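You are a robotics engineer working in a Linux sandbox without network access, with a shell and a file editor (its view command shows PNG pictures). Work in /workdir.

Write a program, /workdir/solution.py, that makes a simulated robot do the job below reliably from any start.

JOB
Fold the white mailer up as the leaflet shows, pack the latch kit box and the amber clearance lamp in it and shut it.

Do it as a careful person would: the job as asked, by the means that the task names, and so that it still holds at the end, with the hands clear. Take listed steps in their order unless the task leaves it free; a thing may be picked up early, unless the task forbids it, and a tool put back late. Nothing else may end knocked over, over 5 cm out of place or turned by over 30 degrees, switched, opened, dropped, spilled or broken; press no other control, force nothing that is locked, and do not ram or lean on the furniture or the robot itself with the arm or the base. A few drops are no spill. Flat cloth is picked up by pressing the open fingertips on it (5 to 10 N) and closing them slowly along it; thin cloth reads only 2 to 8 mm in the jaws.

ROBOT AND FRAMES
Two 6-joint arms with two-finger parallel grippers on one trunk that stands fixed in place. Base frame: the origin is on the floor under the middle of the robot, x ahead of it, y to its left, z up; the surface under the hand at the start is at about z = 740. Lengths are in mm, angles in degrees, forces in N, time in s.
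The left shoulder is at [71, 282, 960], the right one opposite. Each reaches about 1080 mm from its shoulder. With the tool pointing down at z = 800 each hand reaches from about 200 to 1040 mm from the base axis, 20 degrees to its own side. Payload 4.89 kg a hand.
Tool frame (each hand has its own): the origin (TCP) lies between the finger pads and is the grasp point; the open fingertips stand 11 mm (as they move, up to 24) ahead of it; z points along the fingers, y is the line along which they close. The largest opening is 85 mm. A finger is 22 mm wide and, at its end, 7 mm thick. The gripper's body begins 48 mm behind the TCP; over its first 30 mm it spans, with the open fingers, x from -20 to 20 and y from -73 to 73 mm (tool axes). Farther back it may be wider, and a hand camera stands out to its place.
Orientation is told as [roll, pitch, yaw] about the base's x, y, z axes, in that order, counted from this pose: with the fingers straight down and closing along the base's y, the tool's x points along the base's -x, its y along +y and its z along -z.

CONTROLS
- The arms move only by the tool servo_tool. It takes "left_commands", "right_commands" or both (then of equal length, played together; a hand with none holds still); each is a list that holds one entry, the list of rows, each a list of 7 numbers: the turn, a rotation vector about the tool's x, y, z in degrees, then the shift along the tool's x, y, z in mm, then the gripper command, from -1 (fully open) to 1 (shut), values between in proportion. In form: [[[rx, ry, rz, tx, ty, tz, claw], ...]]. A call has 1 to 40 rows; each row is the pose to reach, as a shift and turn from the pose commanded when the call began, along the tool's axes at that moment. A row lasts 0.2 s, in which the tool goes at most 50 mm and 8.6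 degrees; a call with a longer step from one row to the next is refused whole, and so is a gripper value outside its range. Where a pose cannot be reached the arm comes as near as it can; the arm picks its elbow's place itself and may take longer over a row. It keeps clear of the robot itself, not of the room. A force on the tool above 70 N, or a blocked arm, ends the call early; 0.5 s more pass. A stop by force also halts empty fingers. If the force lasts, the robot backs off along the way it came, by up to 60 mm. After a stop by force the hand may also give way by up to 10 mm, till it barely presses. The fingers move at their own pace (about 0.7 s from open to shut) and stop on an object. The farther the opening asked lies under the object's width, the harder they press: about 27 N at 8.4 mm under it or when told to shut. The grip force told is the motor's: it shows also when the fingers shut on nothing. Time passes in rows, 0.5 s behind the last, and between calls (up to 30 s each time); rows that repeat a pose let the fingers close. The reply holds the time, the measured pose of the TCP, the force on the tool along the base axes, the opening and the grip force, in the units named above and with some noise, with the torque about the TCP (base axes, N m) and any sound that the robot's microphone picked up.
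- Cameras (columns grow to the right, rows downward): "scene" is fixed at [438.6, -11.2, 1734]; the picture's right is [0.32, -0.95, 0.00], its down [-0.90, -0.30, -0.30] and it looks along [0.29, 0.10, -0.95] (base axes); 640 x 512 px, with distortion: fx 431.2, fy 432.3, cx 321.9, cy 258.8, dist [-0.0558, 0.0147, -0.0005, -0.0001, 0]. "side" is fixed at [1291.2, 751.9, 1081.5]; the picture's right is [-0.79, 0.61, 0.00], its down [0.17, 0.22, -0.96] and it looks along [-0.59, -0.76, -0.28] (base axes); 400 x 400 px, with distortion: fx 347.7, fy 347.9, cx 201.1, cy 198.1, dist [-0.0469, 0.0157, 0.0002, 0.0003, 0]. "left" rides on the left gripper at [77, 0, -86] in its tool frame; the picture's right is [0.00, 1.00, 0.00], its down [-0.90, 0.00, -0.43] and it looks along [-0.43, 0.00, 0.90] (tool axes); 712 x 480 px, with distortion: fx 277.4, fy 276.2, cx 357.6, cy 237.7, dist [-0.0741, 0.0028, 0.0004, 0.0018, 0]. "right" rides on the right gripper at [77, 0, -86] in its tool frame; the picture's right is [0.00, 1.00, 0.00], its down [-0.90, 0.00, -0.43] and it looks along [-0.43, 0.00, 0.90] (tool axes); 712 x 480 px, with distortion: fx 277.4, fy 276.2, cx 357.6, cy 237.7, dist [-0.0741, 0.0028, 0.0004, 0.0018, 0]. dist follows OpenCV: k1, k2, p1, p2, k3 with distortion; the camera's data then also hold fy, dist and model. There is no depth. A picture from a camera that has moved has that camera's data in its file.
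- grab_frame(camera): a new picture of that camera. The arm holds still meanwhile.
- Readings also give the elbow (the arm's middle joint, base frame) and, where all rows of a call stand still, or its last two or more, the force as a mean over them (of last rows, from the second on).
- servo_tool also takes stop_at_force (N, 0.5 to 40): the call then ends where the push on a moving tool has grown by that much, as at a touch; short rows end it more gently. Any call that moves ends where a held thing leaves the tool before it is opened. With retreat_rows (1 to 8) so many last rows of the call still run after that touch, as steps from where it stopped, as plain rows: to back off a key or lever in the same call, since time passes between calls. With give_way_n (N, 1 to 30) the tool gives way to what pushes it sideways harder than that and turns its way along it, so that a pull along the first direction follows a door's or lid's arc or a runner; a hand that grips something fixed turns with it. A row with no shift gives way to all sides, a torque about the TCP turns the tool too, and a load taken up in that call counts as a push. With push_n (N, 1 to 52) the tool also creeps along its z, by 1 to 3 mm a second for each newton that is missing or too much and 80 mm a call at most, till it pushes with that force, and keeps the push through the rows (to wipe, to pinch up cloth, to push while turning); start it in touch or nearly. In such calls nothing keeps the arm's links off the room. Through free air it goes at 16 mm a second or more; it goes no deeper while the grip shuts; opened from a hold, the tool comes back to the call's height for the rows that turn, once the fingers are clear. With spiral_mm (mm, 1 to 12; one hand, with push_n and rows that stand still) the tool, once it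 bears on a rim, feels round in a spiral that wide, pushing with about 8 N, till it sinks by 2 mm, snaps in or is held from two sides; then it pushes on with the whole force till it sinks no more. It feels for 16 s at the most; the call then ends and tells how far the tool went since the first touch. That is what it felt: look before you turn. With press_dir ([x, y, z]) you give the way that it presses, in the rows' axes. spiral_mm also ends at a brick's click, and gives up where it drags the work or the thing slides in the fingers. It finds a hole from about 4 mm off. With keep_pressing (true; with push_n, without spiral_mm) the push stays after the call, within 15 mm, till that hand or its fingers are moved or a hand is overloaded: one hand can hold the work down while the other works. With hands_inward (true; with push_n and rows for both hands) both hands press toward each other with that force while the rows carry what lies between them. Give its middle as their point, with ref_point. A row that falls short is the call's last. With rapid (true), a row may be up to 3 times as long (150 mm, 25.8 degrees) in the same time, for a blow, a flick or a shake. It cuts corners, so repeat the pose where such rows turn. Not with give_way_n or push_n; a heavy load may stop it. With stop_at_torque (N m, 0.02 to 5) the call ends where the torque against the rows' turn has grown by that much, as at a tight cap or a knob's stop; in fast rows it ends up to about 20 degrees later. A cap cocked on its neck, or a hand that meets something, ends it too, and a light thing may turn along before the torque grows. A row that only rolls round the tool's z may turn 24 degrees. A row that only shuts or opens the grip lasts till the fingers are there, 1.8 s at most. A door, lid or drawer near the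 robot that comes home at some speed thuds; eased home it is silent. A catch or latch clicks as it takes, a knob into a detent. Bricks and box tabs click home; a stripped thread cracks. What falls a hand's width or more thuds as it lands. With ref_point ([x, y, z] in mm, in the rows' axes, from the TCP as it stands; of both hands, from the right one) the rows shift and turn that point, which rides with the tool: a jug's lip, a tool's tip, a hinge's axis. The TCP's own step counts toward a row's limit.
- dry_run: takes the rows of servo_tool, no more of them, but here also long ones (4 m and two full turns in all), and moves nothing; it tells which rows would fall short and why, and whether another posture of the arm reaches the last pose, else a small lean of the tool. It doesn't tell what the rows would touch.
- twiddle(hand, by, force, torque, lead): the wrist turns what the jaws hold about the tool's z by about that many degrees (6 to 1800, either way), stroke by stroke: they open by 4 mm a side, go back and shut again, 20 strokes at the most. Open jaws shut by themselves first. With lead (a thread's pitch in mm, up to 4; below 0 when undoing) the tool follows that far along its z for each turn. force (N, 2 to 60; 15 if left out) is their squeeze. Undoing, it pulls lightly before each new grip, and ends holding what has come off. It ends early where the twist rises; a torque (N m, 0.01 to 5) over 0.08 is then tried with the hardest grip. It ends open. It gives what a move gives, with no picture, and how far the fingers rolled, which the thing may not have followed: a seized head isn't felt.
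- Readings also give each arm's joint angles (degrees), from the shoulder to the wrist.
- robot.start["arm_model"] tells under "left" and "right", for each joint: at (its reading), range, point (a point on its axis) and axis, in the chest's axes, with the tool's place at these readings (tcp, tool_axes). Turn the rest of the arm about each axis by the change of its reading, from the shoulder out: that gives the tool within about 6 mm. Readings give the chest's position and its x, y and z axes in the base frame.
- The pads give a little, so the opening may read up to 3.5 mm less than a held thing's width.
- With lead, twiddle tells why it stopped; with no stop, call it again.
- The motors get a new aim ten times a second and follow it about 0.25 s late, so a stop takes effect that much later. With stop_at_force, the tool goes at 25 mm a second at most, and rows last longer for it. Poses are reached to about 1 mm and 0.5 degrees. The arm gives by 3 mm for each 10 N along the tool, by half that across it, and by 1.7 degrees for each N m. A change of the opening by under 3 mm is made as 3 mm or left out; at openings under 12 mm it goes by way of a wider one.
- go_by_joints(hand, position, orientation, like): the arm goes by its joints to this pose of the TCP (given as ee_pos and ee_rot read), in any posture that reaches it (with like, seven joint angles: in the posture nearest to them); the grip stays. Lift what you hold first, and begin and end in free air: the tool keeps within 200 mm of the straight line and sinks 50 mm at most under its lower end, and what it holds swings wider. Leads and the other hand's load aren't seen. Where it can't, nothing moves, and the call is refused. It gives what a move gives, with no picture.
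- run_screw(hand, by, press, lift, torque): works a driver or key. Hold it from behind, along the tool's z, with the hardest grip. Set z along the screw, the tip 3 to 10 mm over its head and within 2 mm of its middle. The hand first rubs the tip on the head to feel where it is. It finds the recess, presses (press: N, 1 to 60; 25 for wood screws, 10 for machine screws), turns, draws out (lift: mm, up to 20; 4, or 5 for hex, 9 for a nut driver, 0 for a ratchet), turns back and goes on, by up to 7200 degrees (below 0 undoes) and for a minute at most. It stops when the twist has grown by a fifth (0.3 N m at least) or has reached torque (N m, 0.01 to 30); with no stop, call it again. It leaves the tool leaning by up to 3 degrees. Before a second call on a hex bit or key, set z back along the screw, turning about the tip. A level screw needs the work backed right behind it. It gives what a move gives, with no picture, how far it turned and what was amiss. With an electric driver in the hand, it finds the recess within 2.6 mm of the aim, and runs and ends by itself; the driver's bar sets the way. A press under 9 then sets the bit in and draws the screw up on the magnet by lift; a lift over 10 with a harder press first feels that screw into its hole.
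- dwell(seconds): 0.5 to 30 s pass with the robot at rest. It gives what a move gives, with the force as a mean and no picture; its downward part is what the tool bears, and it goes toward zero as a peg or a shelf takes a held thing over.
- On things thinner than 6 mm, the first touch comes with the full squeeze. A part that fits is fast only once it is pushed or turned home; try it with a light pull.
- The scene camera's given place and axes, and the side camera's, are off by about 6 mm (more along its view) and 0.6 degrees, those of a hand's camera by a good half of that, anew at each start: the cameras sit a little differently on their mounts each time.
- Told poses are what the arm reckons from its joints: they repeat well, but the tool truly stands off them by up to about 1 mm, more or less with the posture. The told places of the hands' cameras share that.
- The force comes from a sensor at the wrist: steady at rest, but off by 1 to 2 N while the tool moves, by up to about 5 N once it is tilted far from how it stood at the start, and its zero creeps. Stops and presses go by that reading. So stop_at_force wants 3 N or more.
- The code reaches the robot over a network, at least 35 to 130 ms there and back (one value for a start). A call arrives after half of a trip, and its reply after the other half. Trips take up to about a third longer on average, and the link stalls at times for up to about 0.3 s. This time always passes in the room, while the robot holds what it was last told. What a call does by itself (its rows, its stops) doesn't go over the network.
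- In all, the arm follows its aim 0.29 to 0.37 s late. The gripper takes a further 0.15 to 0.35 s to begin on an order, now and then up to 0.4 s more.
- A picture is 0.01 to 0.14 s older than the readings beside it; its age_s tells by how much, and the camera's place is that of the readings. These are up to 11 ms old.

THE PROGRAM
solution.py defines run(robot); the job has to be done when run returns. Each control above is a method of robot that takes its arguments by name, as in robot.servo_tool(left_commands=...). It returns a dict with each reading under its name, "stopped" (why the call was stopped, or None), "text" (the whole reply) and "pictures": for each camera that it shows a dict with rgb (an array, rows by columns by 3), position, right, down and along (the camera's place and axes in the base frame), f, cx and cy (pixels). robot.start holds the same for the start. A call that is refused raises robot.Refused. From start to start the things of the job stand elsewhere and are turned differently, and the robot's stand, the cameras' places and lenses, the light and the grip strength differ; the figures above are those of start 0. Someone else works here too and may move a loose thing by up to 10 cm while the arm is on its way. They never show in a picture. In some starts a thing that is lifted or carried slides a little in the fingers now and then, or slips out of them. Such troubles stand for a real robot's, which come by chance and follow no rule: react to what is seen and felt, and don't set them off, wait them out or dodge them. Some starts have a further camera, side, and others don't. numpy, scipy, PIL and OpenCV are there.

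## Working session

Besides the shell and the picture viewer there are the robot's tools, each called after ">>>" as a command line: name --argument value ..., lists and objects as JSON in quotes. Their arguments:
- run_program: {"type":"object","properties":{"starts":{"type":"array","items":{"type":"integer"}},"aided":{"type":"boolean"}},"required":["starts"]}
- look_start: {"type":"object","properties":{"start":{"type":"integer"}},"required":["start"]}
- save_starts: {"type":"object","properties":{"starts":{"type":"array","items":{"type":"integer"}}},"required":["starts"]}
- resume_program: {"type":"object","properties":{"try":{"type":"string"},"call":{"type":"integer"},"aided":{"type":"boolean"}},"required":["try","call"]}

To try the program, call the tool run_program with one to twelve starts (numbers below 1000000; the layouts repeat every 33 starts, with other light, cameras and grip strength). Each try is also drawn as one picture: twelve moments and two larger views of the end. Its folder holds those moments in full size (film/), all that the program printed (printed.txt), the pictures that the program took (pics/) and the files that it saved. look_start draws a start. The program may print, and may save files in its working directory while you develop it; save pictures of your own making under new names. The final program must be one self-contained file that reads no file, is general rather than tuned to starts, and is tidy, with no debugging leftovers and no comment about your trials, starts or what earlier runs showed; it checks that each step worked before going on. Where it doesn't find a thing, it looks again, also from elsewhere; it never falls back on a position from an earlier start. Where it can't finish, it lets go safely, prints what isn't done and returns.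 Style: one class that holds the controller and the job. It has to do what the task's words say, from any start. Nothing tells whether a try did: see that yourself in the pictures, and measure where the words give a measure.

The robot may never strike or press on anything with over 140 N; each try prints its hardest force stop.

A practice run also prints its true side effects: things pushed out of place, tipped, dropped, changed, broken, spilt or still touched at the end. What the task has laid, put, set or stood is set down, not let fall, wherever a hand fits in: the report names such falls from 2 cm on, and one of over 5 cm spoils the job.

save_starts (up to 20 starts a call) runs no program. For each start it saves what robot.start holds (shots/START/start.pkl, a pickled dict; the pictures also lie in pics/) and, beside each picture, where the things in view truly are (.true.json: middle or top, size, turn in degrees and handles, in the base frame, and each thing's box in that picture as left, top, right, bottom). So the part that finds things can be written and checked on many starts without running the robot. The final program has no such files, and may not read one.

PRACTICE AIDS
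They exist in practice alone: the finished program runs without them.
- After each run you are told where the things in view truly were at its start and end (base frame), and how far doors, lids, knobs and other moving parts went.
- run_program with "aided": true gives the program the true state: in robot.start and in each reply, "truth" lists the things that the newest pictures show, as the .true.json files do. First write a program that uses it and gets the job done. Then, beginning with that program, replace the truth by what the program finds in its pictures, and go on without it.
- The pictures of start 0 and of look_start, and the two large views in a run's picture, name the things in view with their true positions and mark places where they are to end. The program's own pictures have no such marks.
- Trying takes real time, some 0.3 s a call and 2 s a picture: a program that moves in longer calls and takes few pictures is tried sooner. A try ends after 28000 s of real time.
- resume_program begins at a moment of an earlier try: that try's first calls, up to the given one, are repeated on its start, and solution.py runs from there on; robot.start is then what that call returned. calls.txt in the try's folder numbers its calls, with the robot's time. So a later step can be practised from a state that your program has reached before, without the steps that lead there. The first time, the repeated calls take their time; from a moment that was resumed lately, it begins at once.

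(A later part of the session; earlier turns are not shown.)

```bash
cd /workdir && cat runs/054_start5/dev.txt | cut -c1-200
```

```text
   scan lid: 59.7 lead -64 true 54.7 Bwall=90/87 lid=55/91 Tflap=43/89
   scan lid: 59.7 lead -107 true 54.7 Bwall=90/87 lid=55/91 Tflap=43/89
   scan lid: 59.7 lead -145 true 54.7 Bwall=90/87 lid=55/91 Tflap=43/89
False {'floor': 0.0, 'front wall': np.float64(90.54505514823717), 'back wall': np.float64(90.26055750721231), 'lid': np.float64(54.33861741044413), 'tuck flap': np.float64(43.18347575553158), 'left fr
== shut the lid #507 t=1028
   held r [ 94.4 -14.1  63.6] F[ 6.  -3.7 24. ] g51.2 
   over l [  0.4 107.9 129.1] F[-1.3 -0.9  1.5] g0.0 r [ 94.9 -14.4  63.5] F[ 5.  -2.4 23.7] g50.9 lid=-38/54 Tflap=54/43
   scan tuck flap: 32.5 lead -11 true 52.8 Tflap=53/50
   scan tuck flap: 32.5 lead -1 true 52.8 Tflap=53/50
  FAILED shut ()
   !! stopped in row 4 (right hand): the held thing left the tool; the commanded pose is now the measured one
   held r [ 94.7 -12.9  61.7] F[ 7.  -1.  25.6] g51.8 
   fit [650.9 -12.1] -107.9 moved [-2.3 -1.8 -1. ] n 471/8 sd 0.20 ERR [-0.2 -0.6] -0.0
   down l [-14.8  55.4 162.6] F[-0.8 -1.8  7.8] g60.8 r [96.9 -9.3 61.6] F[ 6.3 -0.4 25.1] g51.5 lid=11/-4 Tflap=101/36
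   narrow l [-14.9  55.5 163.5] F[-1.  -0.6  8.6] g26.2 r [96.8 -9.4 61.6] F[ 5.8 -0.1 25.3] g51.5 lid=1/-4 Tflap=115/36
   in l [-16.   -8.6  71.3] F[-5.2 -9.5  8.8] g76.8 r [96.5 -8.  61.3] F[ 4.9  2.2 23.1] g51.5 lid=82/-4 Tflap=72/36
   !! stopped in row 4 (left hand): the held thing left the tool; the commanded pose is now the measured one
   low l [-15.1 -13.7  66.1] F[-1.5  5.8  8.4] g83.8 r [96.6 -8.3 61.1] F[ 6.1  1.  25.2] g51.5 lid=85/-4 Tflap=58/36
   pressed l [-18.6 -38.8  67.5] F[-1.6 -6.5 21.1] g0.0 r [96.2 -8.3 60.7] F[ 5.6  2.  23.8] g51.8 lid=88/-4 Tflap=22/36
   !! stopped in row 4 (right hand): the held thing left the tool; the commanded pose is now the measured one
   fit [655.6 -11.2] -109.9 moved [-2.3  4.3 -2. ] n 243/1 sd 0.25 ERR [-0.9 -0.3] -0.1
   scan lid: 59.7 lead -115 true 54.5 Bwall=90/87 lid=54/91 Tflap=44/89
   scan lid: 59.7 lead -158 true 54.5 Bwall=90/87 lid=54/91 Tflap=44/89
   scan lid: 59.7 lead -190 true 54.5 Bwall=90/87 lid=54/91 Tflap=44/89
  FAILED shut ()
Not done: shut the lid
== END #605 t=1186
```

```bash
cd /workdir && ls && wc -l main.py && sed -n 1,330p main.py
```

```text
__pycache__
base.py
box.txt
brief.sh
dev.py
edge.pkl
edge.py
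fake.py
geo.py
goals.pkl
kin.py
leaf.pkl
leaf.py
lib.py
main.py
main_048.py
mk.py
mk.sh
model.py
mont.py
old
pics
prof.py
resid.py
runs
scan2.py
scans.py
shots
show.py
solution.py
start0
sweep.py
t1.py
t2.py
t3.py
t4.py
t5.py
t6.py
v
x1.py
x2.py
x3.py
x4.py
zoom.py
1174 main.py
"""Folds the white mailer up, packs the latch kit box and the amber clearance lamp in it and shuts it.

Places are given in the mailer's frame: the origin is on the bench under the middle of its floor, x runs to its right,
y towards its lid, z up. A pose is (middle of the fingertips, tool axes, opening). Poses are written for the right
hand (side 1) and mirrored for the left (side -1). Folded card springs back, so every crease is overbent and held.
"""
import re

import cv2
import numpy as np
from scipy.spatial.transform import Rotation

X, Y, Z = np.eye(3)
HAND = {-1: 'left', 1: 'right'}
END = {-1: 'front', 1: 'back'}
HALF_CARD = 1.4
PAD = np.array([(x, y, z) for x in (-11, 11) for y, z in ((-6.5, 0), (6.5, 0), (-12.5, -6.5), (12.5, -6.5))])

# Each thing: the side that takes it, its width, the size and the heights of its coloured part, the x at which it is
# set down in the mailer and at which it ends, where it rises on its way in, and where it may wait on the bench.
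KIT, LAMP = 'latch kit box', 'amber clearance lamp'
THINGS = {KIT: dict(side=-1, width=48, size=(85, 48), heights=(0, 18), slot=-18, berth=-42,
                    gate=(-225, -20), aside=(-290, 130)),
          LAMP: dict(side=1, width=36, size=(82, 29), heights=(8, 17), slot=24, berth=24,
                     gate=(130, -150), aside=(170, -205))}


def vec(*parts):
    return np.array(parts, float)


def unit(v):
    return v / np.linalg.norm(v, axis=-1, keepdims=True)


def sin(degrees):
    return np.sin(np.radians(degrees))


def cos(degrees):
    return np.cos(np.radians(degrees))


def rot(axis, degrees):
    return Rotation.from_rotvec(axis * degrees, degrees=True).as_matrix()


def span(first, last, step):
    return np.linspace(first, last, int(np.ceil(abs(last - first) / step)) + 1)


def lean(tilt, heading=0.):
    """The direction `tilt` off upright, towards `heading` (0 right, 90 back)."""
    return vec(sin(tilt) * cos(heading), sin(tilt) * sin(heading), cos(tilt))


def aim(wrist, camera):
    """Tool axes with the wrist lying towards `wrist` and the hand's camera towards `camera`."""
    z = -unit(wrist)
    x = unit(camera - z * (camera @ z))
    return np.column_stack([x, np.cross(z, x), z])


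def mirror(side, tip=None, axes=None, gap=None):
    """A pose of the right hand, carried over to the given side; what is left out stays as it is."""
    flip = np.diag([side, 1., 1.])
    return None if tip is None else flip @ tip, None if axes is None else flip @ axes @ np.diag([1., side, 1.]), gap


def ahead(gap):
    """How far the fingertips stand ahead of the TCP at this opening."""
    return np.sqrt(57.5 ** 2 - (gap / 2 - 5.5) ** 2) - 33.2


def sag(axes, gap=0.):
    """How far the lowest corner of the pads lies under the middle of the fingertips."""
    return -np.min((PAD + np.sign(PAD) * (0, gap / 2, 0)) @ axes[2])


def hinged(pivot, out, angle, radius):
    """The point at `radius` on a panel that lay flat towards `out` and is raised by `angle`, and its outer normal."""
    return pivot + radius * (cos(angle) * out + sin(angle) * Z), sin(angle) * out - cos(angle) * Z


def against(point, normal, axes):
    """The pose in which the shut fingers touch the face of a panel whose middle plane holds `point`."""
    return point + normal * (HALF_CARD + np.max(-PAD @ axes.T @ normal)), axes


def draw_panels():
    """The blank's panels, parents first: parent, a point of the crease, the crease's axis, outline."""
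    def whole(half):
        return half + [(-x, y) for x, y in half[::-1]]

    def tall(half):
        return half + [(x, -y) for x, y in half[::-1]]

    panels = {
        'floor': (None, 0 * X, X, whole([(93.4, -54), (93.4, 54)])),
        'front wall': ('floor', -54 * Y, -X, whole([(4, -107.8), (8, -110.7), (10.5, -117.5), (90, -117.5), (90, -54)])),
        'back wall': ('floor', 54 * Y, X, whole([(90, 54), (90, 117)])),
        'lid': ('back wall', 117 * Y, X, whole([(82, 117), (82, 221.5)])),
        'tuck flap': ('lid', 221.5 * Y, X, whole([(78, 221.5), (78, 258), (75, 269), (67, 277), (56, 280)]))}
    ear = [(90, 58), (140.5, 58), (140.7, 100), (116.5, 113.5), (90, 115.6)]
    for side, hand in HAND.items():
        for name, parent, outline in (
                ('front ear', 'front wall', [(x, -y) for x, y in ear]),
                ('back ear', 'back wall', ear),
                ('outer wall', 'floor', tall([(93.4, 56), (156.3, 56)])),
                ('wall top', f'{hand} outer wall', tall([(156.3, 52), (163.2, 52)])),
                ('inner wall', f'{hand} wall top',
                 tall([(163.2, 52), (225, 48.5), (225, 39), (227.9, 39), (227.9, 18), (225, 18)])),
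                ('wing', 'lid', [(82, 119.5), (100, 124.5), (117.3, 138), (137, 164.3), (137, 197), (82, 216.5)])):
            panels[f'{hand} {name}'] = parent, side * outline[0][0] * X, -side * Y, [(side * x, y) for x, y in outline]
    return panels


PANELS = draw_panels()
NAMES = list(PANELS)
LOCKED = {'outer wall': 89.6, 'wall top': 92.7, 'inner wall': 86.7, 'front ear': 89.5, 'back ear': 89.5}
READY = vec(190, -60, 150), aim(lean(15), -Y), 0.
PEEK = vec(190, 0, 180), aim(lean(45), Z), 0.
UPRIGHT = rot(X, 5) @ aim(Z, -Y)
PACKING = aim(lean(20, -90), -Y)

# In the base frame: the middle of the bench, and where the hands are out of the scene camera's way or overlook the bench.
BENCH = vec(770, 100, 0)
CLEAR = {-1: vec(450, 480, 1000), 1: vec(400, -380, 1000)}
LOOKOUTS = {-1: vec(800, 400, 1040), 1: vec(540, -170, 1040)}

# Ways to keep the mailer still: the spot that is pressed, tool axes, opening, force, its slant, and the way in.
HOLDS = {'back wall': (vec(40, 88, 2.8), aim(lean(35), Z), 0, 25, 0, vec(0, 0, 60)),
         'floor': (vec(45, -16, 2.8), aim(lean(45), Z), 0, 35, 0, vec(0, -30, 45)),
         'side flap': (vec(185, 0, 2.8), aim(lean(28), Z), 66, 30, 0, vec(0, -25, 45)),
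         'astride': (vec(90, -18, 2.8), UPRIGHT, 70, 30, 0, vec(0, 0, 90)),
         'inside': (vec(15, -16, 2.8), UPRIGHT, 0, 30, 0, vec(0, 0, 100)),
         'ridge': (vec(97, -14, 61), aim(lean(25), X), 50, 25, 13, vec(30, -10, 35))}


class MailerJob:
    def __init__(self, robot):
        self.robot, self.last = robot, robot.start
        self.origin, self.yaw = vec(700, 0, 740), -90.
        self.wanted = {side: self.measured(side) for side in HAND}
        self.sent = dict(self.wanted)
        self.gap = {side: min(85., self.opening(side)) for side in HAND}
        self.folds = dict.fromkeys(PANELS, 0.)
        self.locked = set()
        self.mounts = {camera: np.zeros(6) for camera in ('left', 'right', 'scene')}
        self.holding = self.carrying = self.goal = None
        self.calibrated = self.troubled = False
        self.fetched = set()
        self.clicks = 0
        self.chart_blank()

    # ---------------------------------------------------------------- moving and feeling

    @property
    def axes(self):
        return rot(Z, self.yaw)

    def local(self, point):
        return (point - self.origin) @ self.axes

    def measured(self, side):
        """The TCP and the tool axes in the base frame."""
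        turn = Rotation.from_euler('xyz', self.last[HAND[side] + '_ee_rot'], degrees=True).as_matrix()
        return vec(*self.last[HAND[side] + '_ee_pos']), turn @ np.diag([-1., 1., -1.])

    def opening(self, side):
        return self.last[HAND[side] + '_finger_gap']

    def force(self, side):
        return vec(*self.last[HAND[side] + '_force']) @ self.axes

    def pose(self, side, measured=False):
        tcp, axes = self.measured(side) if measured else self.wanted[side]
        return self.local(tcp + axes[:, 2] * ahead(self.gap[side])), self.axes.T @ axes, self.gap[side]

    def to_base(self, tip, axes, gap):
        axes = self.axes @ axes
        return self.origin + self.axes @ tip - axes[:, 2] * ahead(gap), axes, gap

    def row(self, side, tcp, axes, gap):
        start, start_axes = self.sent[side]
        turn = Rotation.from_matrix(start_axes.T @ axes).as_rotvec(degrees=True)
        return [*turn.tolist(), *((tcp - start) @ start_axes).tolist(), float(np.clip(1 - gap / 42.5, -1, 1))]

    def divide(self, paths, step):
        """Cuts equally long lists of poses, one for each side, into rows that the arms can follow."""
        now = {side: self.pose(side) for side in paths}
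        rows = []
        for targets in zip(*paths.values()):
            legs, count = {}, 1
            for side, target in zip(paths, targets):
                old = now[side]
                new = now[side] = [a if b is None else b for a, b in zip(old, (*target, None, None))]
                swing = Rotation.from_matrix(old[1].T @ new[1]).as_rotvec(degrees=True)
                way, angle = np.linalg.norm(new[0] - old[0]), np.linalg.norm(swing)
                count = max(count, way / step, (way + angle / 2) / 42, angle / 7)
                legs[side] = old, new[0] - old[0], swing, new[2] - old[2]
            count = int(np.ceil(count - 1e-6))
            rows += [{side: self.to_base(tip + k * shift, axes @ rot(swing, k), gap + k * change)
                      for side, ((tip, axes, gap), shift, swing, change) in legs.items()}
                     for k in np.arange(1, count + 1) / count]
        return rows

    def play(self, paths, step=40., hold=0, **options):
        """Runs the hands through their poses. A stop takes the push off an idle hand, which is then put on again."""
        rows = self.divide(paths, step)
        rows += rows[-1:] * hold
        while rows:
            idle = {side: (*self.wanted[side], self.gap[side]) for side in HAND
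                    if self.wanted[side] is not self.sent[side]}
            part = [{**idle, **row} for row in rows[:40]]
            self.last = self.robot.servo_tool(**options, **{
                HAND[side] + '_commands': [[self.row(side, *row[side]) for row in part]] for side in part[0]})
            self.clicks += len(re.findall('click', ' '.join(re.findall('heard:.*', self.last['text']))))
            stop = self.last['stopped']
            self._reply()
            if not stop:
                for side, (tcp, axes, self.gap[side]) in part[-1].items():
                    self.wanted[side] = self.sent[side] = tcp, axes
                if 'reach' in self.last['text']:
                    raise RuntimeError('a pose is out of reach')
                rows = rows[40:]
                continue
            self.sent = {side: self.measured(side) for side in HAND}
            number = re.search(r'row (\d+)', stop)
            part = part[:int(number[1])] if number else part
            for side in paths:
                self.wanted[side], self.gap[side] = self.sent[side], part[-1][side][2]
            if 'as was asked' in stop:
                return
            if self.carrying or 'left the tool' not in stop:
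                raise RuntimeError(stop)
            off = [sum(np.linalg.norm(row[side][0] - self.sent[side][0])
                       + 200 * np.linalg.norm(row[side][1] - self.sent[side][1]) for side in paths) for row in part]
            nearest = len(off) - 1 - int(np.argmin(off[::-1]))
            rows = rows[nearest:nearest + 1] * 3 + rows[nearest + 1:]

    def move(self, side, *poses, **options):
        self.play({side: poses}, **options)

    def work(self, side, *poses, **options):
        """Like move, for poses that are written for the right hand."""
        self.move(side, *[mirror(side, *pose) for pose in poses], **options)

    def both(self, *poses, **options):
        self.play({side: [mirror(side, *pose) for pose in poses] for side in HAND}, **options)

    def shift(self, side, by, **options):
        self.move(side, (self.pose(side)[0] + by,), **options)

    def grip(self, side, gap):
        self.move(side, (None, None, gap), hold=4)

    def feel_to(self, side, tip, newtons=8., slack=4.):
        """Goes slowly to `tip` and stops at a touch, which may come at most `slack` early."""
        self.move(side, (tip,), step=5, stop_at_force=newtons)
        if np.linalg.norm(self.pose(side)[0] - tip) > slack:
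            raise RuntimeError(f'something is in the way of the {HAND[side]} hand')

    def press(self, side, newtons, way=-Z, first=3., feel=2., limit=18.):
        """Leans on what lies just ahead with about this force, and tells whether the force was reached."""
        self.shift(side, 0 * way, hold=2)
        zero, push, depth, gone = self.force(side), 0., first, 0.
        while push < 0.85 * newtons and gone < limit:
            self.shift(side, way * depth, step=1.5, hold=2)
            push, gone = (zero - self.force(side)) @ way, gone + depth
            depth = feel if push < 3 else np.clip((newtons - push) / 4.5, 0.7, 5.)
        return push > 0.7 * newtons

    def reaches(self, side, *poses):
        reply = self.robot.dry_run(**{HAND[side] + '_commands': [[self.row(side, *self.to_base(*p)) for p in poses]]})
        return 'fall short' not in reply['text']

    def withdraw(self, side, *way):
        """Takes a hand along `way` and back to its waiting pose, from where its camera sees the mailer."""
        self.work(side, *way, READY[:1], READY, hold=2)
        self.wanted[side] = self.sent[side] = self.measured(side)

    def stand(self, spots):
        self.play({side: [(self.local(spot), aim(Z, -X @ self.axes), 0)] for side, spot in spots.items()}, hold=2)

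    def hold(self, side, how):
        """Has one hand keep the mailer still and the other wait, and finds the mailer again."""
        if self.holding == (side, how):
            return
        self.release()
        spot, axes, gap, newtons, slant, way_in = HOLDS[how]
        tip = spot + Z * sag(axes, gap)
        self.work(side, (None, axes, gap), (tip + way_in,), hold=2)
        self.locate()
        self.work(side, (tip + way_in,), (tip + Z * min(way_in[2], 30),))
        self.holding = side, how
        self.work(side, (tip + Z,), step=8)
        if not self.press(side, newtons, -lean(side * slant)):
            raise RuntimeError(f'the {HAND[side]} hand finds nothing to hold down')
        self._log('held')
        self.locate()

    def release(self):
        if self.holding:
            (side, _), self.holding = self.holding, None
            x, y, z = self.pose(side)[0]
            self.withdraw(side, (vec(x * side, y, max(z + 30, 95)),))

    def put_back(self):
        """Sets what is still between the fingers down on the bench beside the mailer."""
        thing = self.carrying
        if thing:
            side, gate = THINGS[thing]['side'], THINGS[thing]['gate']
            x, y, z = self.pose(side)[0]
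            if self.opening(side) > self.gap[side] + 5:
                if z > 40 or max(abs(x), abs(y)) < 60:
                    self.move(side, (vec(x, y, max(z, 95)),), (vec(*gate, 95),), (vec(*gate, 40),), step=20)
                self.set_down(thing, self.pose(side)[0] * (1, 1, 0) + 7 * Z, 22)

    def back_off(self, side):
        """Lets go and takes a hand up and away from the mailer, wherever it is."""
        self.carrying = None
        tip, axes, _ = self.pose(side)
        if tip[2] < 240:
            self.grip(side, min(85, self.opening(side) + 12))
            x, y, z = tip - 40 * axes[:, 2]
            out = side * max(side * x, 200) if any(self.folds.values()) else x
            self.move(side, *[(vec(*way),) for way in ((x, y, z), (x, y, max(z, 110)), (out, y, max(z, 110)), (out, y, 250))])

    def restore(self):
```

```bash
cd /workdir && cat mk.py && cat brief.sh && cat x3.py x4.py && cat mont.py show.py
```

```text
"""mk.py [run[/start] step-prefix] [to=step-prefix] [look] [tries=N] | final"""
import sys,glob,pickle,py_compile,os,re
os.chdir('/workdir')
src=open('main.py').read()
if 'final' in sys.argv:
    src=''.join(l for l in src.splitlines(True) if not l.lstrip().startswith('self._'))
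    assert 'self._' not in src
else:
    ns={}; exec(src,ns)
    class R: start=pickle.load(open('shots/0/start.pkl','rb'))
    names=[s[0] for s in ns['MailerJob'](R).plan()]
    full=lambda p:[n for n in names if n.startswith(p)][0]
    a=[x for x in sys.argv[1:] if '=' not in x and x not in('look','lenient','-v')]; kw=dict(x.split('=') for x in sys.argv[1:] if '=' in x)
    st,off,first=None,0,None
    if a:
        r,_,n=a[0].partition('/'); d=glob.glob(f'runs/{int(r):03d}_*{n and "start"+n}')[0]; S=pickle.load(open(d+'/state.pkl','rb'))
        first=full(a[1]); off,_,st=S[first] if first in S else S['END']
        print('resume',d[5:],off,first)
    src+=open('dev.py').read()+(open(kw['x']).read() if 'x' in kw else '')+f'\nSTATE={st!r}\nOFFSET={off}\nFIRST={first!r}\nLAST={full(kw["to"]) if "to" in kw else None!r}\nLOOK={"look" in sys.argv}\nLENIENT={"lenient" in sys.argv}\nVERBOSE={"-v" in sys.argv}\nTRIES={kw.get("tries",9)}\n'
open('solution.py','w').write(src); py_compile.compile('solution.py',doraise=True)
#!/bin/bash
# brief.sh dir: the unusual lines of a run
grep -v -E '^   (over|held|edge|arc|pressed|dragged|top|open|down|outer|in|low|pinched|grip) [lr-]|left the tool|^   edge|^   scan .*lead [1-9][0-9]' $1/dev.txt | cut -c1-${2:-150}

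_plan = Dev.plan
def plan(self):
    self.origin, self.yaw = vec(650.9, -15.2, 740.3), -107.0
    self.holding = None
    self.wanted = {side: self.measured(side) for side in HAND}; self.sent = dict(self.wanted); self.gap = {-1: 0., 1: 0.}
    self.folds['tuck flap'] = 89
    print(self.check('lid', 91, 85, 92, {'tuck flap': 43}), self.folds)
    return _plan(self)
Dev.plan = plan

_plan = Dev.plan
def plan(self):
    self.wanted = {side: self.measured(side) for side in HAND}; self.sent = dict(self.wanted); self.gap = {-1: 0., 1: 0.}
    self.holding = -1, 'tipped floor'
    print(self.check('back wall', 20, 13, 60), self.folds['back wall'])
    return _plan(self)
Dev.plan = plan
import sys,cv2,numpy as np,glob
# mont.py run out cols scale pattern-or-names
r,_,n=sys.argv[1].partition('/'); run=glob.glob(f'/workdir/runs/{int(r):03d}_*{n and "start"+n}')[0]; cols=int(sys.argv[2]); sc=float(sys.argv[3])
fs=sorted(glob.glob(run+'/pics/*.png')); fs=[f for f in fs if '/000_' not in f]
sel=sys.argv[4] if len(sys.argv)>4 else ':'
if sel=='film': fs=sorted(glob.glob(run+'/film/*.png'))
elif ':' in sel: fs=eval(f'fs[{sel}]')
else: fs=[fs[int(k)] for k in sel.split(',')]
ims=[]
for f in fs:
    im=cv2.imread(f)
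    if 'side' in f: im=cv2.resize(im[110:330,40:366],(712,480),interpolation=cv2.INTER_CUBIC)
    if 'scene' in f and len(sys.argv)>5:
        x,y=map(int,sys.argv[5].split(',')); im=cv2.resize(im[y-100:y+100,x-148:x+148],(712,480),interpolation=cv2.INTER_CUBIC)
    c=np.zeros((480,712,3),'u1'); im=im[:480,:712]; c[:im.shape[0],:im.shape[1]]=im
    c=cv2.resize(c,None,fx=sc,fy=sc,interpolation=cv2.INTER_AREA); cv2.putText(c,f.split('/')[-1][:-4],(5,18),0,.6,(0,0,255),2); ims.append(c)
while len(ims)%cols: ims.append(ims[0]*0)
cv2.imwrite('/workdir/v/a.png',np.vstack([np.hstack(ims[i:i+cols]) for i in range(0,len(ims),cols)]))
"""show.py run fit-index [name=angle ...]: the model over the pictures of one fit"""
from lib import *
import sys
def entry(run,k):
    r,_,n=run.partition('/'); d=glob.glob(f'/workdir/runs/{int(r):03d}_*{n and "start"+n}')[0]; log=[e for e in pickle.load(open(d+'/log.pkl','rb')) if e['kind']=='fit']
    e=log[k]; s=job(); s.origin,s.yaw,s.folds,s.mounts=e['origin'].copy(),e['yaw'],dict(e['folds']),{c:m.copy() for c,m in e['mounts'].items()}
    P=sorted(p for p in glob.glob(d+'/pics/*.png') if not p.split('/')[-1].startswith('000'))
    P=P[-(max(i for x in log for i,c in x['views'])+1 if 'total' not in e else log[-1]['total'][0]):]
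    views=[view(s,P[i]) for i,c in e['views']]; assert all(v['camera']==c for v,(i,c) in zip(views,e['views']))
    return s,views,e,len(log)
if __name__=='__main__':
    s,views,e,n=entry(sys.argv[1],int(sys.argv[2])); print(n,'fits; truth',e['truth'],{k:v for k,v in e['angles'].items() if abs(v)>1},'\nmodel',{k:v for k,v in s.folds.items() if v})
    for a in sys.argv[3:]:
        if '=' in a: k,v=a.split('='); s.folds[k.replace('_',' ')]=float(v)
    if 'true' in sys.argv: s.folds.update({k:v for k,v in e['angles'].items() if k in s.folds})
    if 'nofit' not in sys.argv: s.fit(views)
    sheet([draw(s,v,k=1.1) for v in views[:4]],2)
```

```bash
cd /workdir && sed -n 330,720p main.py
```

```text
    def restore(self):
        """Finds the mailer anew and slides it back if it has left its place."""
        self.survey()
        way, turn = self.displacement()
        if np.linalg.norm(way) > 30 or abs(turn) > 8:
            self.slide()
        self.both(READY)

    def leave(self):
        """Leaves the work safely: the working hand first, then the one that holds the mailer."""
        first = -self.holding[0] if self.holding else 1
        self.holding = None
        for step in ((self.put_back,), (self.back_off, first), (self.back_off, -first), (self.stand, CLEAR)):
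            self.safely(*step)

    # ---------------------------------------------------------------- seeing

    def chart_blank(self):
        """Draws the flat blank's map of panel numbers, and sets points along the outlines of the panels."""
        self.chart = np.full((1000, 1000), -1., 'f4')
        marks = []
        for number, (*_, outline) in enumerate(PANELS.values()):
            corners = vec(*outline)
            cv2.fillPoly(self.chart, [np.int32(corners * 2 + (500, 300))], number)
            sense = np.sign(cv2.contourArea(corners.astype('f4'), True))
            for a, b in zip(corners, np.roll(corners, -1, 0)):
                length, (dx, dy) = np.linalg.norm(b - a), unit(b - a) * sense
                for k in span(0, 1, 4 / length)[1:-1]:
                    marks.append((number, *(a + k * (b - a)), 0, dy, -dx, 0))
        marks = vec(*marks)
        self.mark_panel, self.mark_at, self.mark_out = marks[:, 0].astype(int), marks[:, 1:4], marks[:, 4:]
        self.mark_cut = self.panel_at(self.mark_at + 1.2 * self.mark_out) < 0
        self.swings = np.eye(len(PANELS), dtype=bool)
        for number, (parent, *_) in enumerate(PANELS.values()):
            if parent:
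                self.swings[number] |= self.swings[NAMES.index(parent)]

    def panel_at(self, flat):
        column, row = np.clip(flat[:, :2] * 2 + (500, 300), 0, 999).astype(int).T
        return self.chart[row, column]

    @staticmethod
    def fold_up(folds):
        """Each panel's turn and shift, from the flat blank to the mailer with these crease angles."""
        placed = {None: (np.eye(3), HALF_CARD * Z)}
        for name, (parent, pivot, axis, _) in PANELS.items():
            (turn, shift), own = placed[parent], rot(axis, folds[name])
            placed[name] = turn @ own, shift + turn @ (pivot - own @ pivot)
        return [np.array(part) for part in zip(*[placed[name] for name in PANELS])]

    def look(self, camera):
        """A new picture with its maps: how white each pixel is against the brown bench, how bright, how like a thing."""
        view = dict(self.robot.grab_frame(camera=camera)['pictures'][camera], camera=camera)
        red, _, blue = cv2.split(cv2.GaussianBlur(view['rgb'].astype('f4'), (0, 0), 0.7) + 1)
        tint, lit = blue / red, red > 0.5 * np.percentile(red, 80)
        neutral = np.percentile(tint[lit], 92)
        bench = lit & (tint < 0.8 * neutral) & (tint > 0.45 * neutral)
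        brown, level = (np.median(part[bench]) if bench.any() else 1. for part in (tint, red))
        view.update({'white': (blue - brown * red) / level, 'bright': red / level, 'tint': tint / brown,
                     KIT: np.float32((tint > 2.4 * brown) & (blue > 0.25 * level)),
                     LAMP: np.float32((tint < 0.55 * brown) & (red > 0.5 * level)
                                      | (red - blue > 1.55 * (1 - brown) * level) & (tint < brown))})
        return view

    def eye(self, view):
        """The camera's place and its axes (as rows) in the mailer's frame, with its mount's error taken out."""
        mount = self.mounts[view['camera']]
        axes = vec(view['right'], view['down'], view['along'])
        return self.local(view['position'] + mount[:3] @ axes), rot(mount[3:], -1) @ axes @ self.axes

    def read(self, view, points, *maps):
        """The maps' values where these points show; not a number outside the picture."""
        eye, axes = self.eye(view)
        x, y, depth = np.moveaxis((points - eye) @ axes.T, -1, 0)
        depth = np.maximum(depth, 1.)
        x, y = x / depth, y / depth
        (k1, k2, p1, p2, k3), r2 = view.get('dist', [0] * 5), x * x + y * y
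        radial = 1 + r2 * (k1 + r2 * (k2 + r2 * k3))
        u = view['cx'] + view['f'] * (x * radial + 2 * p1 * x * y + p2 * (r2 + 2 * x * x))
        v = view['cy'] + view.get('fy', view['f']) * (y * radial + 2 * p2 * x * y + p1 * (r2 + 2 * y * y))
        u, v = (np.where(r2 < 3, part, -9).astype('f4') for part in (u, v))
        return [cv2.remap(view[name], u, v, cv2.INTER_LINEAR, borderValue=np.nan) for name in maps]

    def first_hit(self, eye, points, turns, shifts):
        """The panel that the ray from the eye through each point meets first, or -1."""
        nearest, which = np.full(len(points), np.inf), np.full(len(points), -1)
        for number, (turn, shift) in enumerate(zip(turns, shifts)):
            start, rays = (eye - shift) @ turn, (points - eye) @ turn
            reach = (np.sign(start[2]) * HALF_CARD - start[2]) / (rays[:, 2] + 1e-9)
            hit = (self.panel_at(start + reach[:, None] * rays) == number) & (reach > 0) & (reach < nearest)
            nearest[hit], which[hit] = reach[hit], number
        return which

    def match(self, view, folds, reach, chosen=slice(None)):
        """Seeks the white faces' rims where they should show: against the bench, or along a cut edge of the card.

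        Gives for each point with a rim within `reach`: its panel, place, direction across the rim, millimetres per
        pixel and the rim's offset. Then, at how many points bench shows instead of card, and card instead of bench.
        """
        eye, axes = self.eye(view)
        turns, shifts = self.fold_up(folds)
        panel, cut = self.mark_panel[chosen], self.mark_cut[chosen]
        points = np.einsum('nij,nj->ni', turns[panel], self.mark_at[chosen]) + shifts[panel]
        out = np.einsum('nij,nj->ni', turns[panel], self.mark_out[chosen])
        face = turns[panel][:, :, 2]
        face = face * np.sign(np.sum(face * (eye - points), 1))[:, None]
        points = points + HALF_CARD * face
        across = unit(np.cross(points - eye, np.cross(face, out)) + 1e-9)
        across *= np.sign(np.sum(across * out, 1))[:, None]
        depth = np.maximum((points - eye) @ axes[2], 1.)
        pixel = depth ** 1.5 / np.linalg.norm(points - eye, axis=1) ** 0.5 / view['f']
        inner, outer, beyond = (self.first_hit(eye, points + across * way[:, None], turns, shifts)
                                for way in (-2.5 * pixel, 2.5 * pixel, 2.5 * pixel + 2.5))
        cut_shows = cut & (-2 * HALF_CARD * np.sum(face * across, 1) > 2 * pixel)
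        free = (outer < 0) & (beyond < 0)
        shows = (inner == panel) & (depth > 40) & (free | cut_shows)
        panel, points, across, pixel, free = (part[shows] for part in (panel, points, across, pixel, free))
        if not len(panel):
            return (panel, points, across, pixel, pixel), 0, 0
        ways = pixel[:, None] * np.arange(-25, 26)
        white, bright = self.read(view, points[:, None] + across[:, None] * ways[..., None], 'white', 'bright')
        inside, outside = (white[:, :-4] + white[:, 1:-3]) / 2, (white[:, 3:-1] + white[:, 4:]) / 2
        before, drop, after = ((inside - outside)[:, k:k + 45] for k in range(3))
        rim = (drop >= before) & (drop > after) & (inside[:, 1:-1] > 0.1) & (bright[:, 5:-1] > 0.3)
        rim &= drop > np.where(free, 0.4, 0.2)[:, None] * inside[:, 1:-1]
        ways = ways[:, 3:-3] + pixel[:, None] * (after - before) / np.maximum(4 * drop - 2 * (before + after), 1e-6)
        ways = np.where(rim & (np.abs(ways) < np.maximum(reach, 1.2 * pixel)[:, None]), ways, np.inf)
        offset = ways[np.arange(len(ways)), np.abs(ways).argmin(1)]
        bare = (np.abs(white[:, 19:23]) < 0.05).all(1) & (bright[:, 21] > 0.5)
        covered = free & (white[:, 23:31] > 0.15).all(1)
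        found = np.isfinite(offset)
        return [part[found] for part in (panel, points, across, pixel, offset)], (bare & ~found).sum(), covered.sum()

    def fit(self, views, reaches=(10, 6, 3, 2, 2), without=None, calibrate=False):
        """Fits the mailer's place and loose creases, and on request the cameras' mounts, to the pictures.

        What swings with the crease `without` is left out. If the mailer does not sit well, nothing is changed.
        """
        before = self.origin, self.yaw, self.folds
        loose = self.swings @ [angle != 0 for angle in self.folds.values()] & [name not in self.locked for name in NAMES]
        chosen = ~self.swings[self.mark_panel, NAMES.index(without)] if without else slice(None)
        mounts = np.repeat((3.5, 0.4, 3.5, 0.4, 8, 0.7), 3) * (1 if calibrate else 1e-4)
        spread = np.r_[30, 30, 10, np.where(loose, 3., 0.3)[1:], mounts]
        total = np.zeros(len(spread))
        for reach in reaches:
            normal, pull, hits, misses = np.diag(spread ** -2), -total / spread ** 2, 0, 0
            for view in views:
                (panel, points, across, pixel, offset), bare, _ = self.match(view, self.folds, reach, chosen)
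                hits, misses = hits + len(panel), misses + bare
                slopes = self.slopes(view, panel, points, across)
                weight = 0.3 / (0.5 + (0.5 * pixel) ** 2) / (1 + (offset / np.maximum(reach / 3, pixel / 2)) ** 2)
                normal += slopes.T @ (slopes * weight[:, None])
                pull += slopes.T @ (offset * weight)
            change = np.linalg.solve(normal, pull)
            total += change
            self.origin, self.yaw = self.origin + self.axes[:, :2] @ change[:2], self.yaw + change[2]
            self.folds = {name: self.folds[name] + more for name, more in zip(NAMES, np.r_[0, change[3:]])}
            for mount, more in zip(self.mounts.values(), change[-18:].reshape(3, 6) * calibrate):
                mount += more
        doubt = np.sqrt(np.diag(np.linalg.inv(normal))[:3])
        self.folds = {name: (self.folds if free else before[2])[name] for name, free in zip(NAMES, loose)}
        self._fitted(self.folds, hits, misses, doubt, total)
        if hits > 40 and misses < 0.25 * hits and (doubt < (1, 1, 0.6)).all():
            return True
        self.origin, self.yaw, self.folds = before
        return False

    def slopes(self, view, panel, points, across):
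        """How far rim points move across their rim with the mailer's place, each crease and each camera's mount."""
        (eye, axes), (turns, shifts) = self.eye(view), self.fold_up(self.folds)
        columns = [across[:, :2], np.radians(np.cross(points, across)[:, 2])]
        for number, (_, pivot, axis, _) in list(enumerate(PANELS.values()))[1:]:
            moment = np.cross(points - turns[number] @ pivot - shifts[number], across) @ turns[number] @ axis
            columns.append(np.radians(moment) * self.swings[panel, number])
        mount = -np.c_[across @ axes.T, np.radians(np.cross(points - eye, across) @ axes.T)]
        return np.column_stack(columns + [mount * (camera == view['camera']) for camera in self.mounts])

    def bench_plane(self, centre, half, cell, height=0.):
        """A square of points at one height, as rows along y and columns along x."""
        x, y = np.meshgrid(*[np.arange(-half, half + 1, cell) + middle for middle in centre[:2]])
        return np.dstack([x, y, np.full_like(x, height)])

    def search(self, view, cell=4.):
        """Looks for the mailer's outline all over the bench in front of the robot."""
        plane = self.bench_plane(self.local(BENCH), 600, cell)
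        white, bright = self.read(view, plane, 'white', 'bright')
        signs = np.float32(white > 0.12) - np.float32((np.abs(white) < 0.06) & (bright > 0.4))
        eye, (turns, shifts) = self.eye(view)[0], self.fold_up(self.folds)
        corners = [np.c_[outline, np.zeros(len(outline))] @ turn.T + shift
                   for (*_, outline), turn, shift in zip(PANELS.values(), turns, shifts)]
        best = -np.inf,
        for yaw in np.arange(-180, 180, 3.):
            shadow = np.zeros((161, 161), 'f4')
            for points in corners:
                points = eye + (points @ rot(Z, yaw).T - eye) * eye[2] / (eye[2] - points[:, 2:])
                cv2.fillPoly(shadow, [np.int32(np.round(points[:, :2] / cell + 80))], 1)
            ring = cv2.dilate(shadow, np.ones((9, 9))) - shadow
            scores = cv2.matchTemplate(signs, shadow / shadow.sum() - ring / ring.sum(), cv2.TM_CCORR)
            _, score, _, (column, row) = cv2.minMaxLoc(scores)
            if score > best[0]:
                best = score, yaw, plane[row + 80, column + 80]
        self._note('search', best)
        if best[0] > 1:
            self.origin, self.yaw = self.origin + self.axes @ best[2], self.yaw + best[1]
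        return best[0] > 1

    def survey(self):
        """Finds the mailer anew, wherever it is, from above with the arms out of the way."""
        self.stand(CLEAR)
        for _ in range(3):
            view = self.look('scene')
            if self.search(view):
                self.fit([view])
                return view
        raise RuntimeError('the mailer is not to be seen')

    def locate(self, without=None):
        """Brings the mailer's place up to date, and gives the pictures that were used."""
        views = [self.look(camera) for camera in self.mounts]
        if self.fit(views, without=without) or self.fit(views, (20, 14, 10, 6, 3, 2), without):
            return views
        raise RuntimeError('the mailer is not where it was')

    def check(self, name, expected, least, most, otherwise=()):
        """Tells whether the pictures show a crease at rest between these angles; in doubt it looks from elsewhere.

        `otherwise` holds the angles that other creases take if this one falls short.
        """
        self.folds[name] = expected
        views, angles = self.locate(name), span(0, most, 2.5)
        shapes = [{**self.folds, **dict(otherwise if angle < least else ()), name: angle} for angle in angles]
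        for side in (*[side for side in HAND if not self.holding or side != self.holding[0]], None):
            scores = [sum(len(rims[0]) - (bare + covered) / 2
                          for rims, bare, covered in (self.match(view, shape, 2.) for view in views))
                      for shape in shapes]
            scores = np.convolve(np.pad(scores, 1, 'edge'), (0.25, 0.5, 0.25), 'valid')
            lead = scores[angles >= least].max() - scores[angles < least].max()
            self._scanned(name, angles, scores, lead)
            if lead > 5 or not side:
                break
            self.work(side, PEEK, hold=3)
            views.append(self.look(HAND[side]))
            self.withdraw(side)
        self.folds = shapes[scores.argmax()]
        self.fit(views)
        return lead > 0

    def spot(self, view, thing, centre, half, cell, bottom=0.):
        """The middle and the long direction of a thing whose underside is at `bottom`, or None.

        Its coloured part is an upright prism, so its footprint is what shows in colour at both of its heights,
        once print and glints are bridged. A thing on the bench has bench round it.
        """
        def square(size):
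            return np.ones((2 * int(size / 2 / cell) + 1,) * 2)

        planes = [self.bench_plane(centre, half, cell, bottom + height) for height in THINGS[thing]['heights']]
        masks = [np.uint8(self.read(view, plane, thing)[0] > 0.5) for plane in planes]
        ring = vec(*[(62 * cos(angle), 62 * sin(angle), 0) for angle in range(0, 360, 10)])
        for glint in (6, 32):
            mask = np.minimum(*[cv2.morphologyEx(mask, cv2.MORPH_CLOSE, square(glint)) for mask in masks])
            best = 16, None
            for contour in cv2.findContours(cv2.morphologyEx(mask, cv2.MORPH_OPEN, square(6)),
                                            cv2.RETR_EXTERNAL, cv2.CHAIN_APPROX_SIMPLE)[0]:
                middle, size, angle = cv2.minAreaRect(contour)
                middle, angle = vec(*(planes[0][0, 0, :2] + vec(*middle) * cell), 0), angle + 90 * (size[1] > size[0])
                misfit = np.abs((np.sort(size)[::-1] + 1) * cell - THINGS[thing]['size']).sum()
                self._note('blob', thing, (np.sort(size)[::-1] + 1) * cell) if misfit < 40 else 0
                if misfit < best[0] and cv2.contourArea(contour) > 0.6 * np.prod(size):
                    if bottom or np.mean(np.abs(self.read(view, middle + ring[None], 'tint')[0] - 1) < 0.25) > 0.35:
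                        best = misfit, (middle, vec(cos(angle), sin(angle), 0))
            if best[1]:
                return best[1]

    def find(self, thing):
        """Looks for a thing on the bench: as the arms stand, then with them out of the way, then from close by."""
        for spots in (None, CLEAR, LOOKOUTS):
            if spots:
                self.stand(spots)
            sightings = (self.spot(self.look(camera), thing, self.local(BENCH), 560, 2.)
                         for camera in ('scene', 'left', 'right'))
            seen = next(filter(None, sightings), None)
            if spots is LOOKOUTS:
                self.stand(CLEAR)
            if seen:
                return seen
        raise RuntimeError(f'the {thing} is not to be seen')

    # ---------------------------------------------------------------- laying the blank ready

    def choose_place(self):
        """Picks a place for the folding: in good reach of both hands, with free bench all round."""
        view, cell, yaw = self.survey(), 4., -105.
        plane = self.bench_plane(self.local(BENCH), 680, cell)
        tint, bright = self.read(view, plane, 'tint', 'bright')
        free = np.uint8((np.abs(tint - 1) < 0.2) & (bright > 0.4))
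        loose = np.uint8(self.panel_at(plane.reshape(-1, 3)).reshape(free.shape) >= 0)
        for thing in THINGS:
            seen = self.spot(view, thing, self.local(BENCH), 560, 2.)
            loose |= np.linalg.norm(plane - seen[0], axis=2) < 50 if seen else False
        free = cv2.morphologyEx(free | cv2.dilate(loose, np.ones((7, 7))), cv2.MORPH_CLOSE, np.ones((5, 5)))
        room = cv2.distanceTransform(free, cv2.DIST_L2, 5) * cell
        needs = vec((-240, 0, 35), (-228, -50, 15), (-50, -145, 35), (-140, -100, 20), (240, 0, 60), (78, 275, 55),
                    (175, 190, 90), (*THINGS[LAMP]['aside'], 60))
        places = self.bench_plane(vec(640, 20), 80, 5., self.origin[2]).reshape(-1, 3)
        spots = self.local(places[:, None] + needs * (1, 1, 0) @ rot(Z, yaw).T)
        column, row = np.moveaxis(np.round((spots - plane[0, 0])[..., :2] / cell).astype(int), -1, 0)
        lack = np.maximum(needs[:, 2] - room[row, column], 0)
        cost = (lack ** 2).sum(1) + 0.03 * ((places[:, :2] - (650, 0)) ** 2).sum(1)
        self.goal = places[cost.argmin()], yaw
        self._note('goal', self.goal, lack[cost.argmin()])
        return True

    def clear_lamp(self):
        """Lays the lamp beside the chosen place, unless it lies there already."""
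        place, yaw = self.goal
        aside = self.local(place + rot(Z, yaw) @ vec(*THINGS[LAMP]['aside'], 0)) * (1, 1, 0)
        if np.linalg.norm(self.find(LAMP)[0] - aside) > 30:
            self.pick(LAMP, self.find(LAMP))
            self.lay_down(LAMP, aside)
            self.stand(CLEAR)
        return np.linalg.norm(self.find(LAMP)[0] - aside) < 30

    def displacement(self):
        """The shift and the turn that would take the mailer to the chosen place."""
        place, yaw = self.goal
        return self.local(place) * (1, 1, 0), (yaw - self.yaw + 180) % 360 - 180

    def slide(self):
        """Slides the mailer to the chosen place under a fingertip of each hand. On the flat blank they feel its height."""
        for passes in range(7):
            self.survey()
            way, turn = self.displacement()
            self._note('drag', way, turn)
            if passes and np.linalg.norm(way) < 12 and abs(turn) < 3:
                return True
            turn, near, flat = np.clip(1.15 * turn, -55, 55), -X @ self.axes, not any(self.folds.values())
            right = rot(Z, -turn / 2) @ (-Y @ self.axes)
            axes, tips = {side: aim(Z + 0.2 * side * right + 0.15 * near, near) for side in HAND}, {}
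            for side, hand in HAND.items():
                spot = vec(90 * side, -10, 63) if f'{hand} outer wall' in self.locked else vec(180 * side, 0, 0)
                tips[side] = (40 * Y + 130 * side * right if flat else spot) + Z * (HALF_CARD + sag(axes[side]))
            self.play({side: [(tips[side] + 110 * Z, axes[side], 0), (tips[side] + 25 * Z,)] for side in HAND})
            self.play({side: [(tips[side] + 5 * Z,)] for side in HAND}, step=8)
            if not all([self.press(side, 10) for side in HAND]):
                raise RuntimeError('the fingers do not reach the mailer')
            if flat:
                self.origin = self.origin + Z * np.mean([self.pose(side, True)[0][2] - tips[side][2] for side in HAND])
            self._log('pressed')
            tips = {side: self.pose(side)[0] for side in HAND}
            self.play({side: [(1.1 * way * k + rot(Z, turn * k ** 1.5) @ tips[side],) for k in span(0, 1, 0.04)]
                       for side in HAND}, hold=2)
            self._log('dragged')
            self.play({side: [(self.pose(side)[0] + 100 * Z,)] for side in HAND})
        return False

    def calibrate(self):
        """Finds out how the cameras sit on their mounts, from several views of the flat blank."""
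        views = [self.survey()]
        for pose in ((vec(130, 0, 220), aim(lean(25, 60), -Y), 85), (vec(125, 30, 140), aim(lean(8), X), 85), READY):
            self.both(pose, hold=3)
            views += [self.look(hand) for hand in HAND.values()]
        self.mounts = {camera: np.zeros(6) for camera in self.mounts}
        self.search(views[1])
        self.calibrated = self.fit(views, (34, 24, 16, 10, 6, 3, 2, 2), calibrate=True)
        self.goal = self.origin, self.yaw
        return self.calibrated

    # ---------------------------------------------------------------- folding

    def break_crease(self, side, edge, out, radius, camera, arc, newtons):
        """Leans a fingertip on a panel's free edge and takes the edge up with it, round the crease, through `arc`."""
        rest, angle = max(arc[0], 0), arc[1]
        raised = radius * sin(rest)
        start = vec(*edge, 0) + out * (12 + min(raised, 6) - radius * (1 - cos(rest)))
        self.move(side, (start + 60 * Z, aim(Z, camera), 0), (start + 25 * Z,))
        self.move(side, (start + max(2, raised - 14) * Z,), step=8, hold=2)
        zero, bench = self.force(side), 0.
        if raised < 12:
            self.press(side, 3, first=2.5, feel=1.)
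            bench = self.pose(side, True)[0][2]
            self.move(side, (start + Z * (bench - 0.3),))
        if bench > 1.8 or not self.press(side, newtons, -out, first=5., feel=1.5):
            raise RuntimeError('the finger does not find the edge of the card')
        self._note('edge', self.pose(side, True)[0] @ out - 6.5 - vec(*edge, 0) @ out, bench, rest)
        self.shift(side, 1.5 * Z - 0.5 * out, hold=2)
        self._log('edge')
        lack = np.clip(newtons - (self.force(side) - zero) @ out, 0, 6)
        pivot = self.pose(side)[0] - 1.5 * Z - out * lack / 3 - hinged(0, out, rest, radius)[0]
        angles = np.r_[np.degrees(vec(2, 4, 7) / radius), span(np.degrees(11 / radius), angle - rest, 400 / radius)]
        self.move(side, *[(hinged(pivot - 0.03 * a * out, out, rest + a, radius)[0],) for a in angles], hold=2)
```

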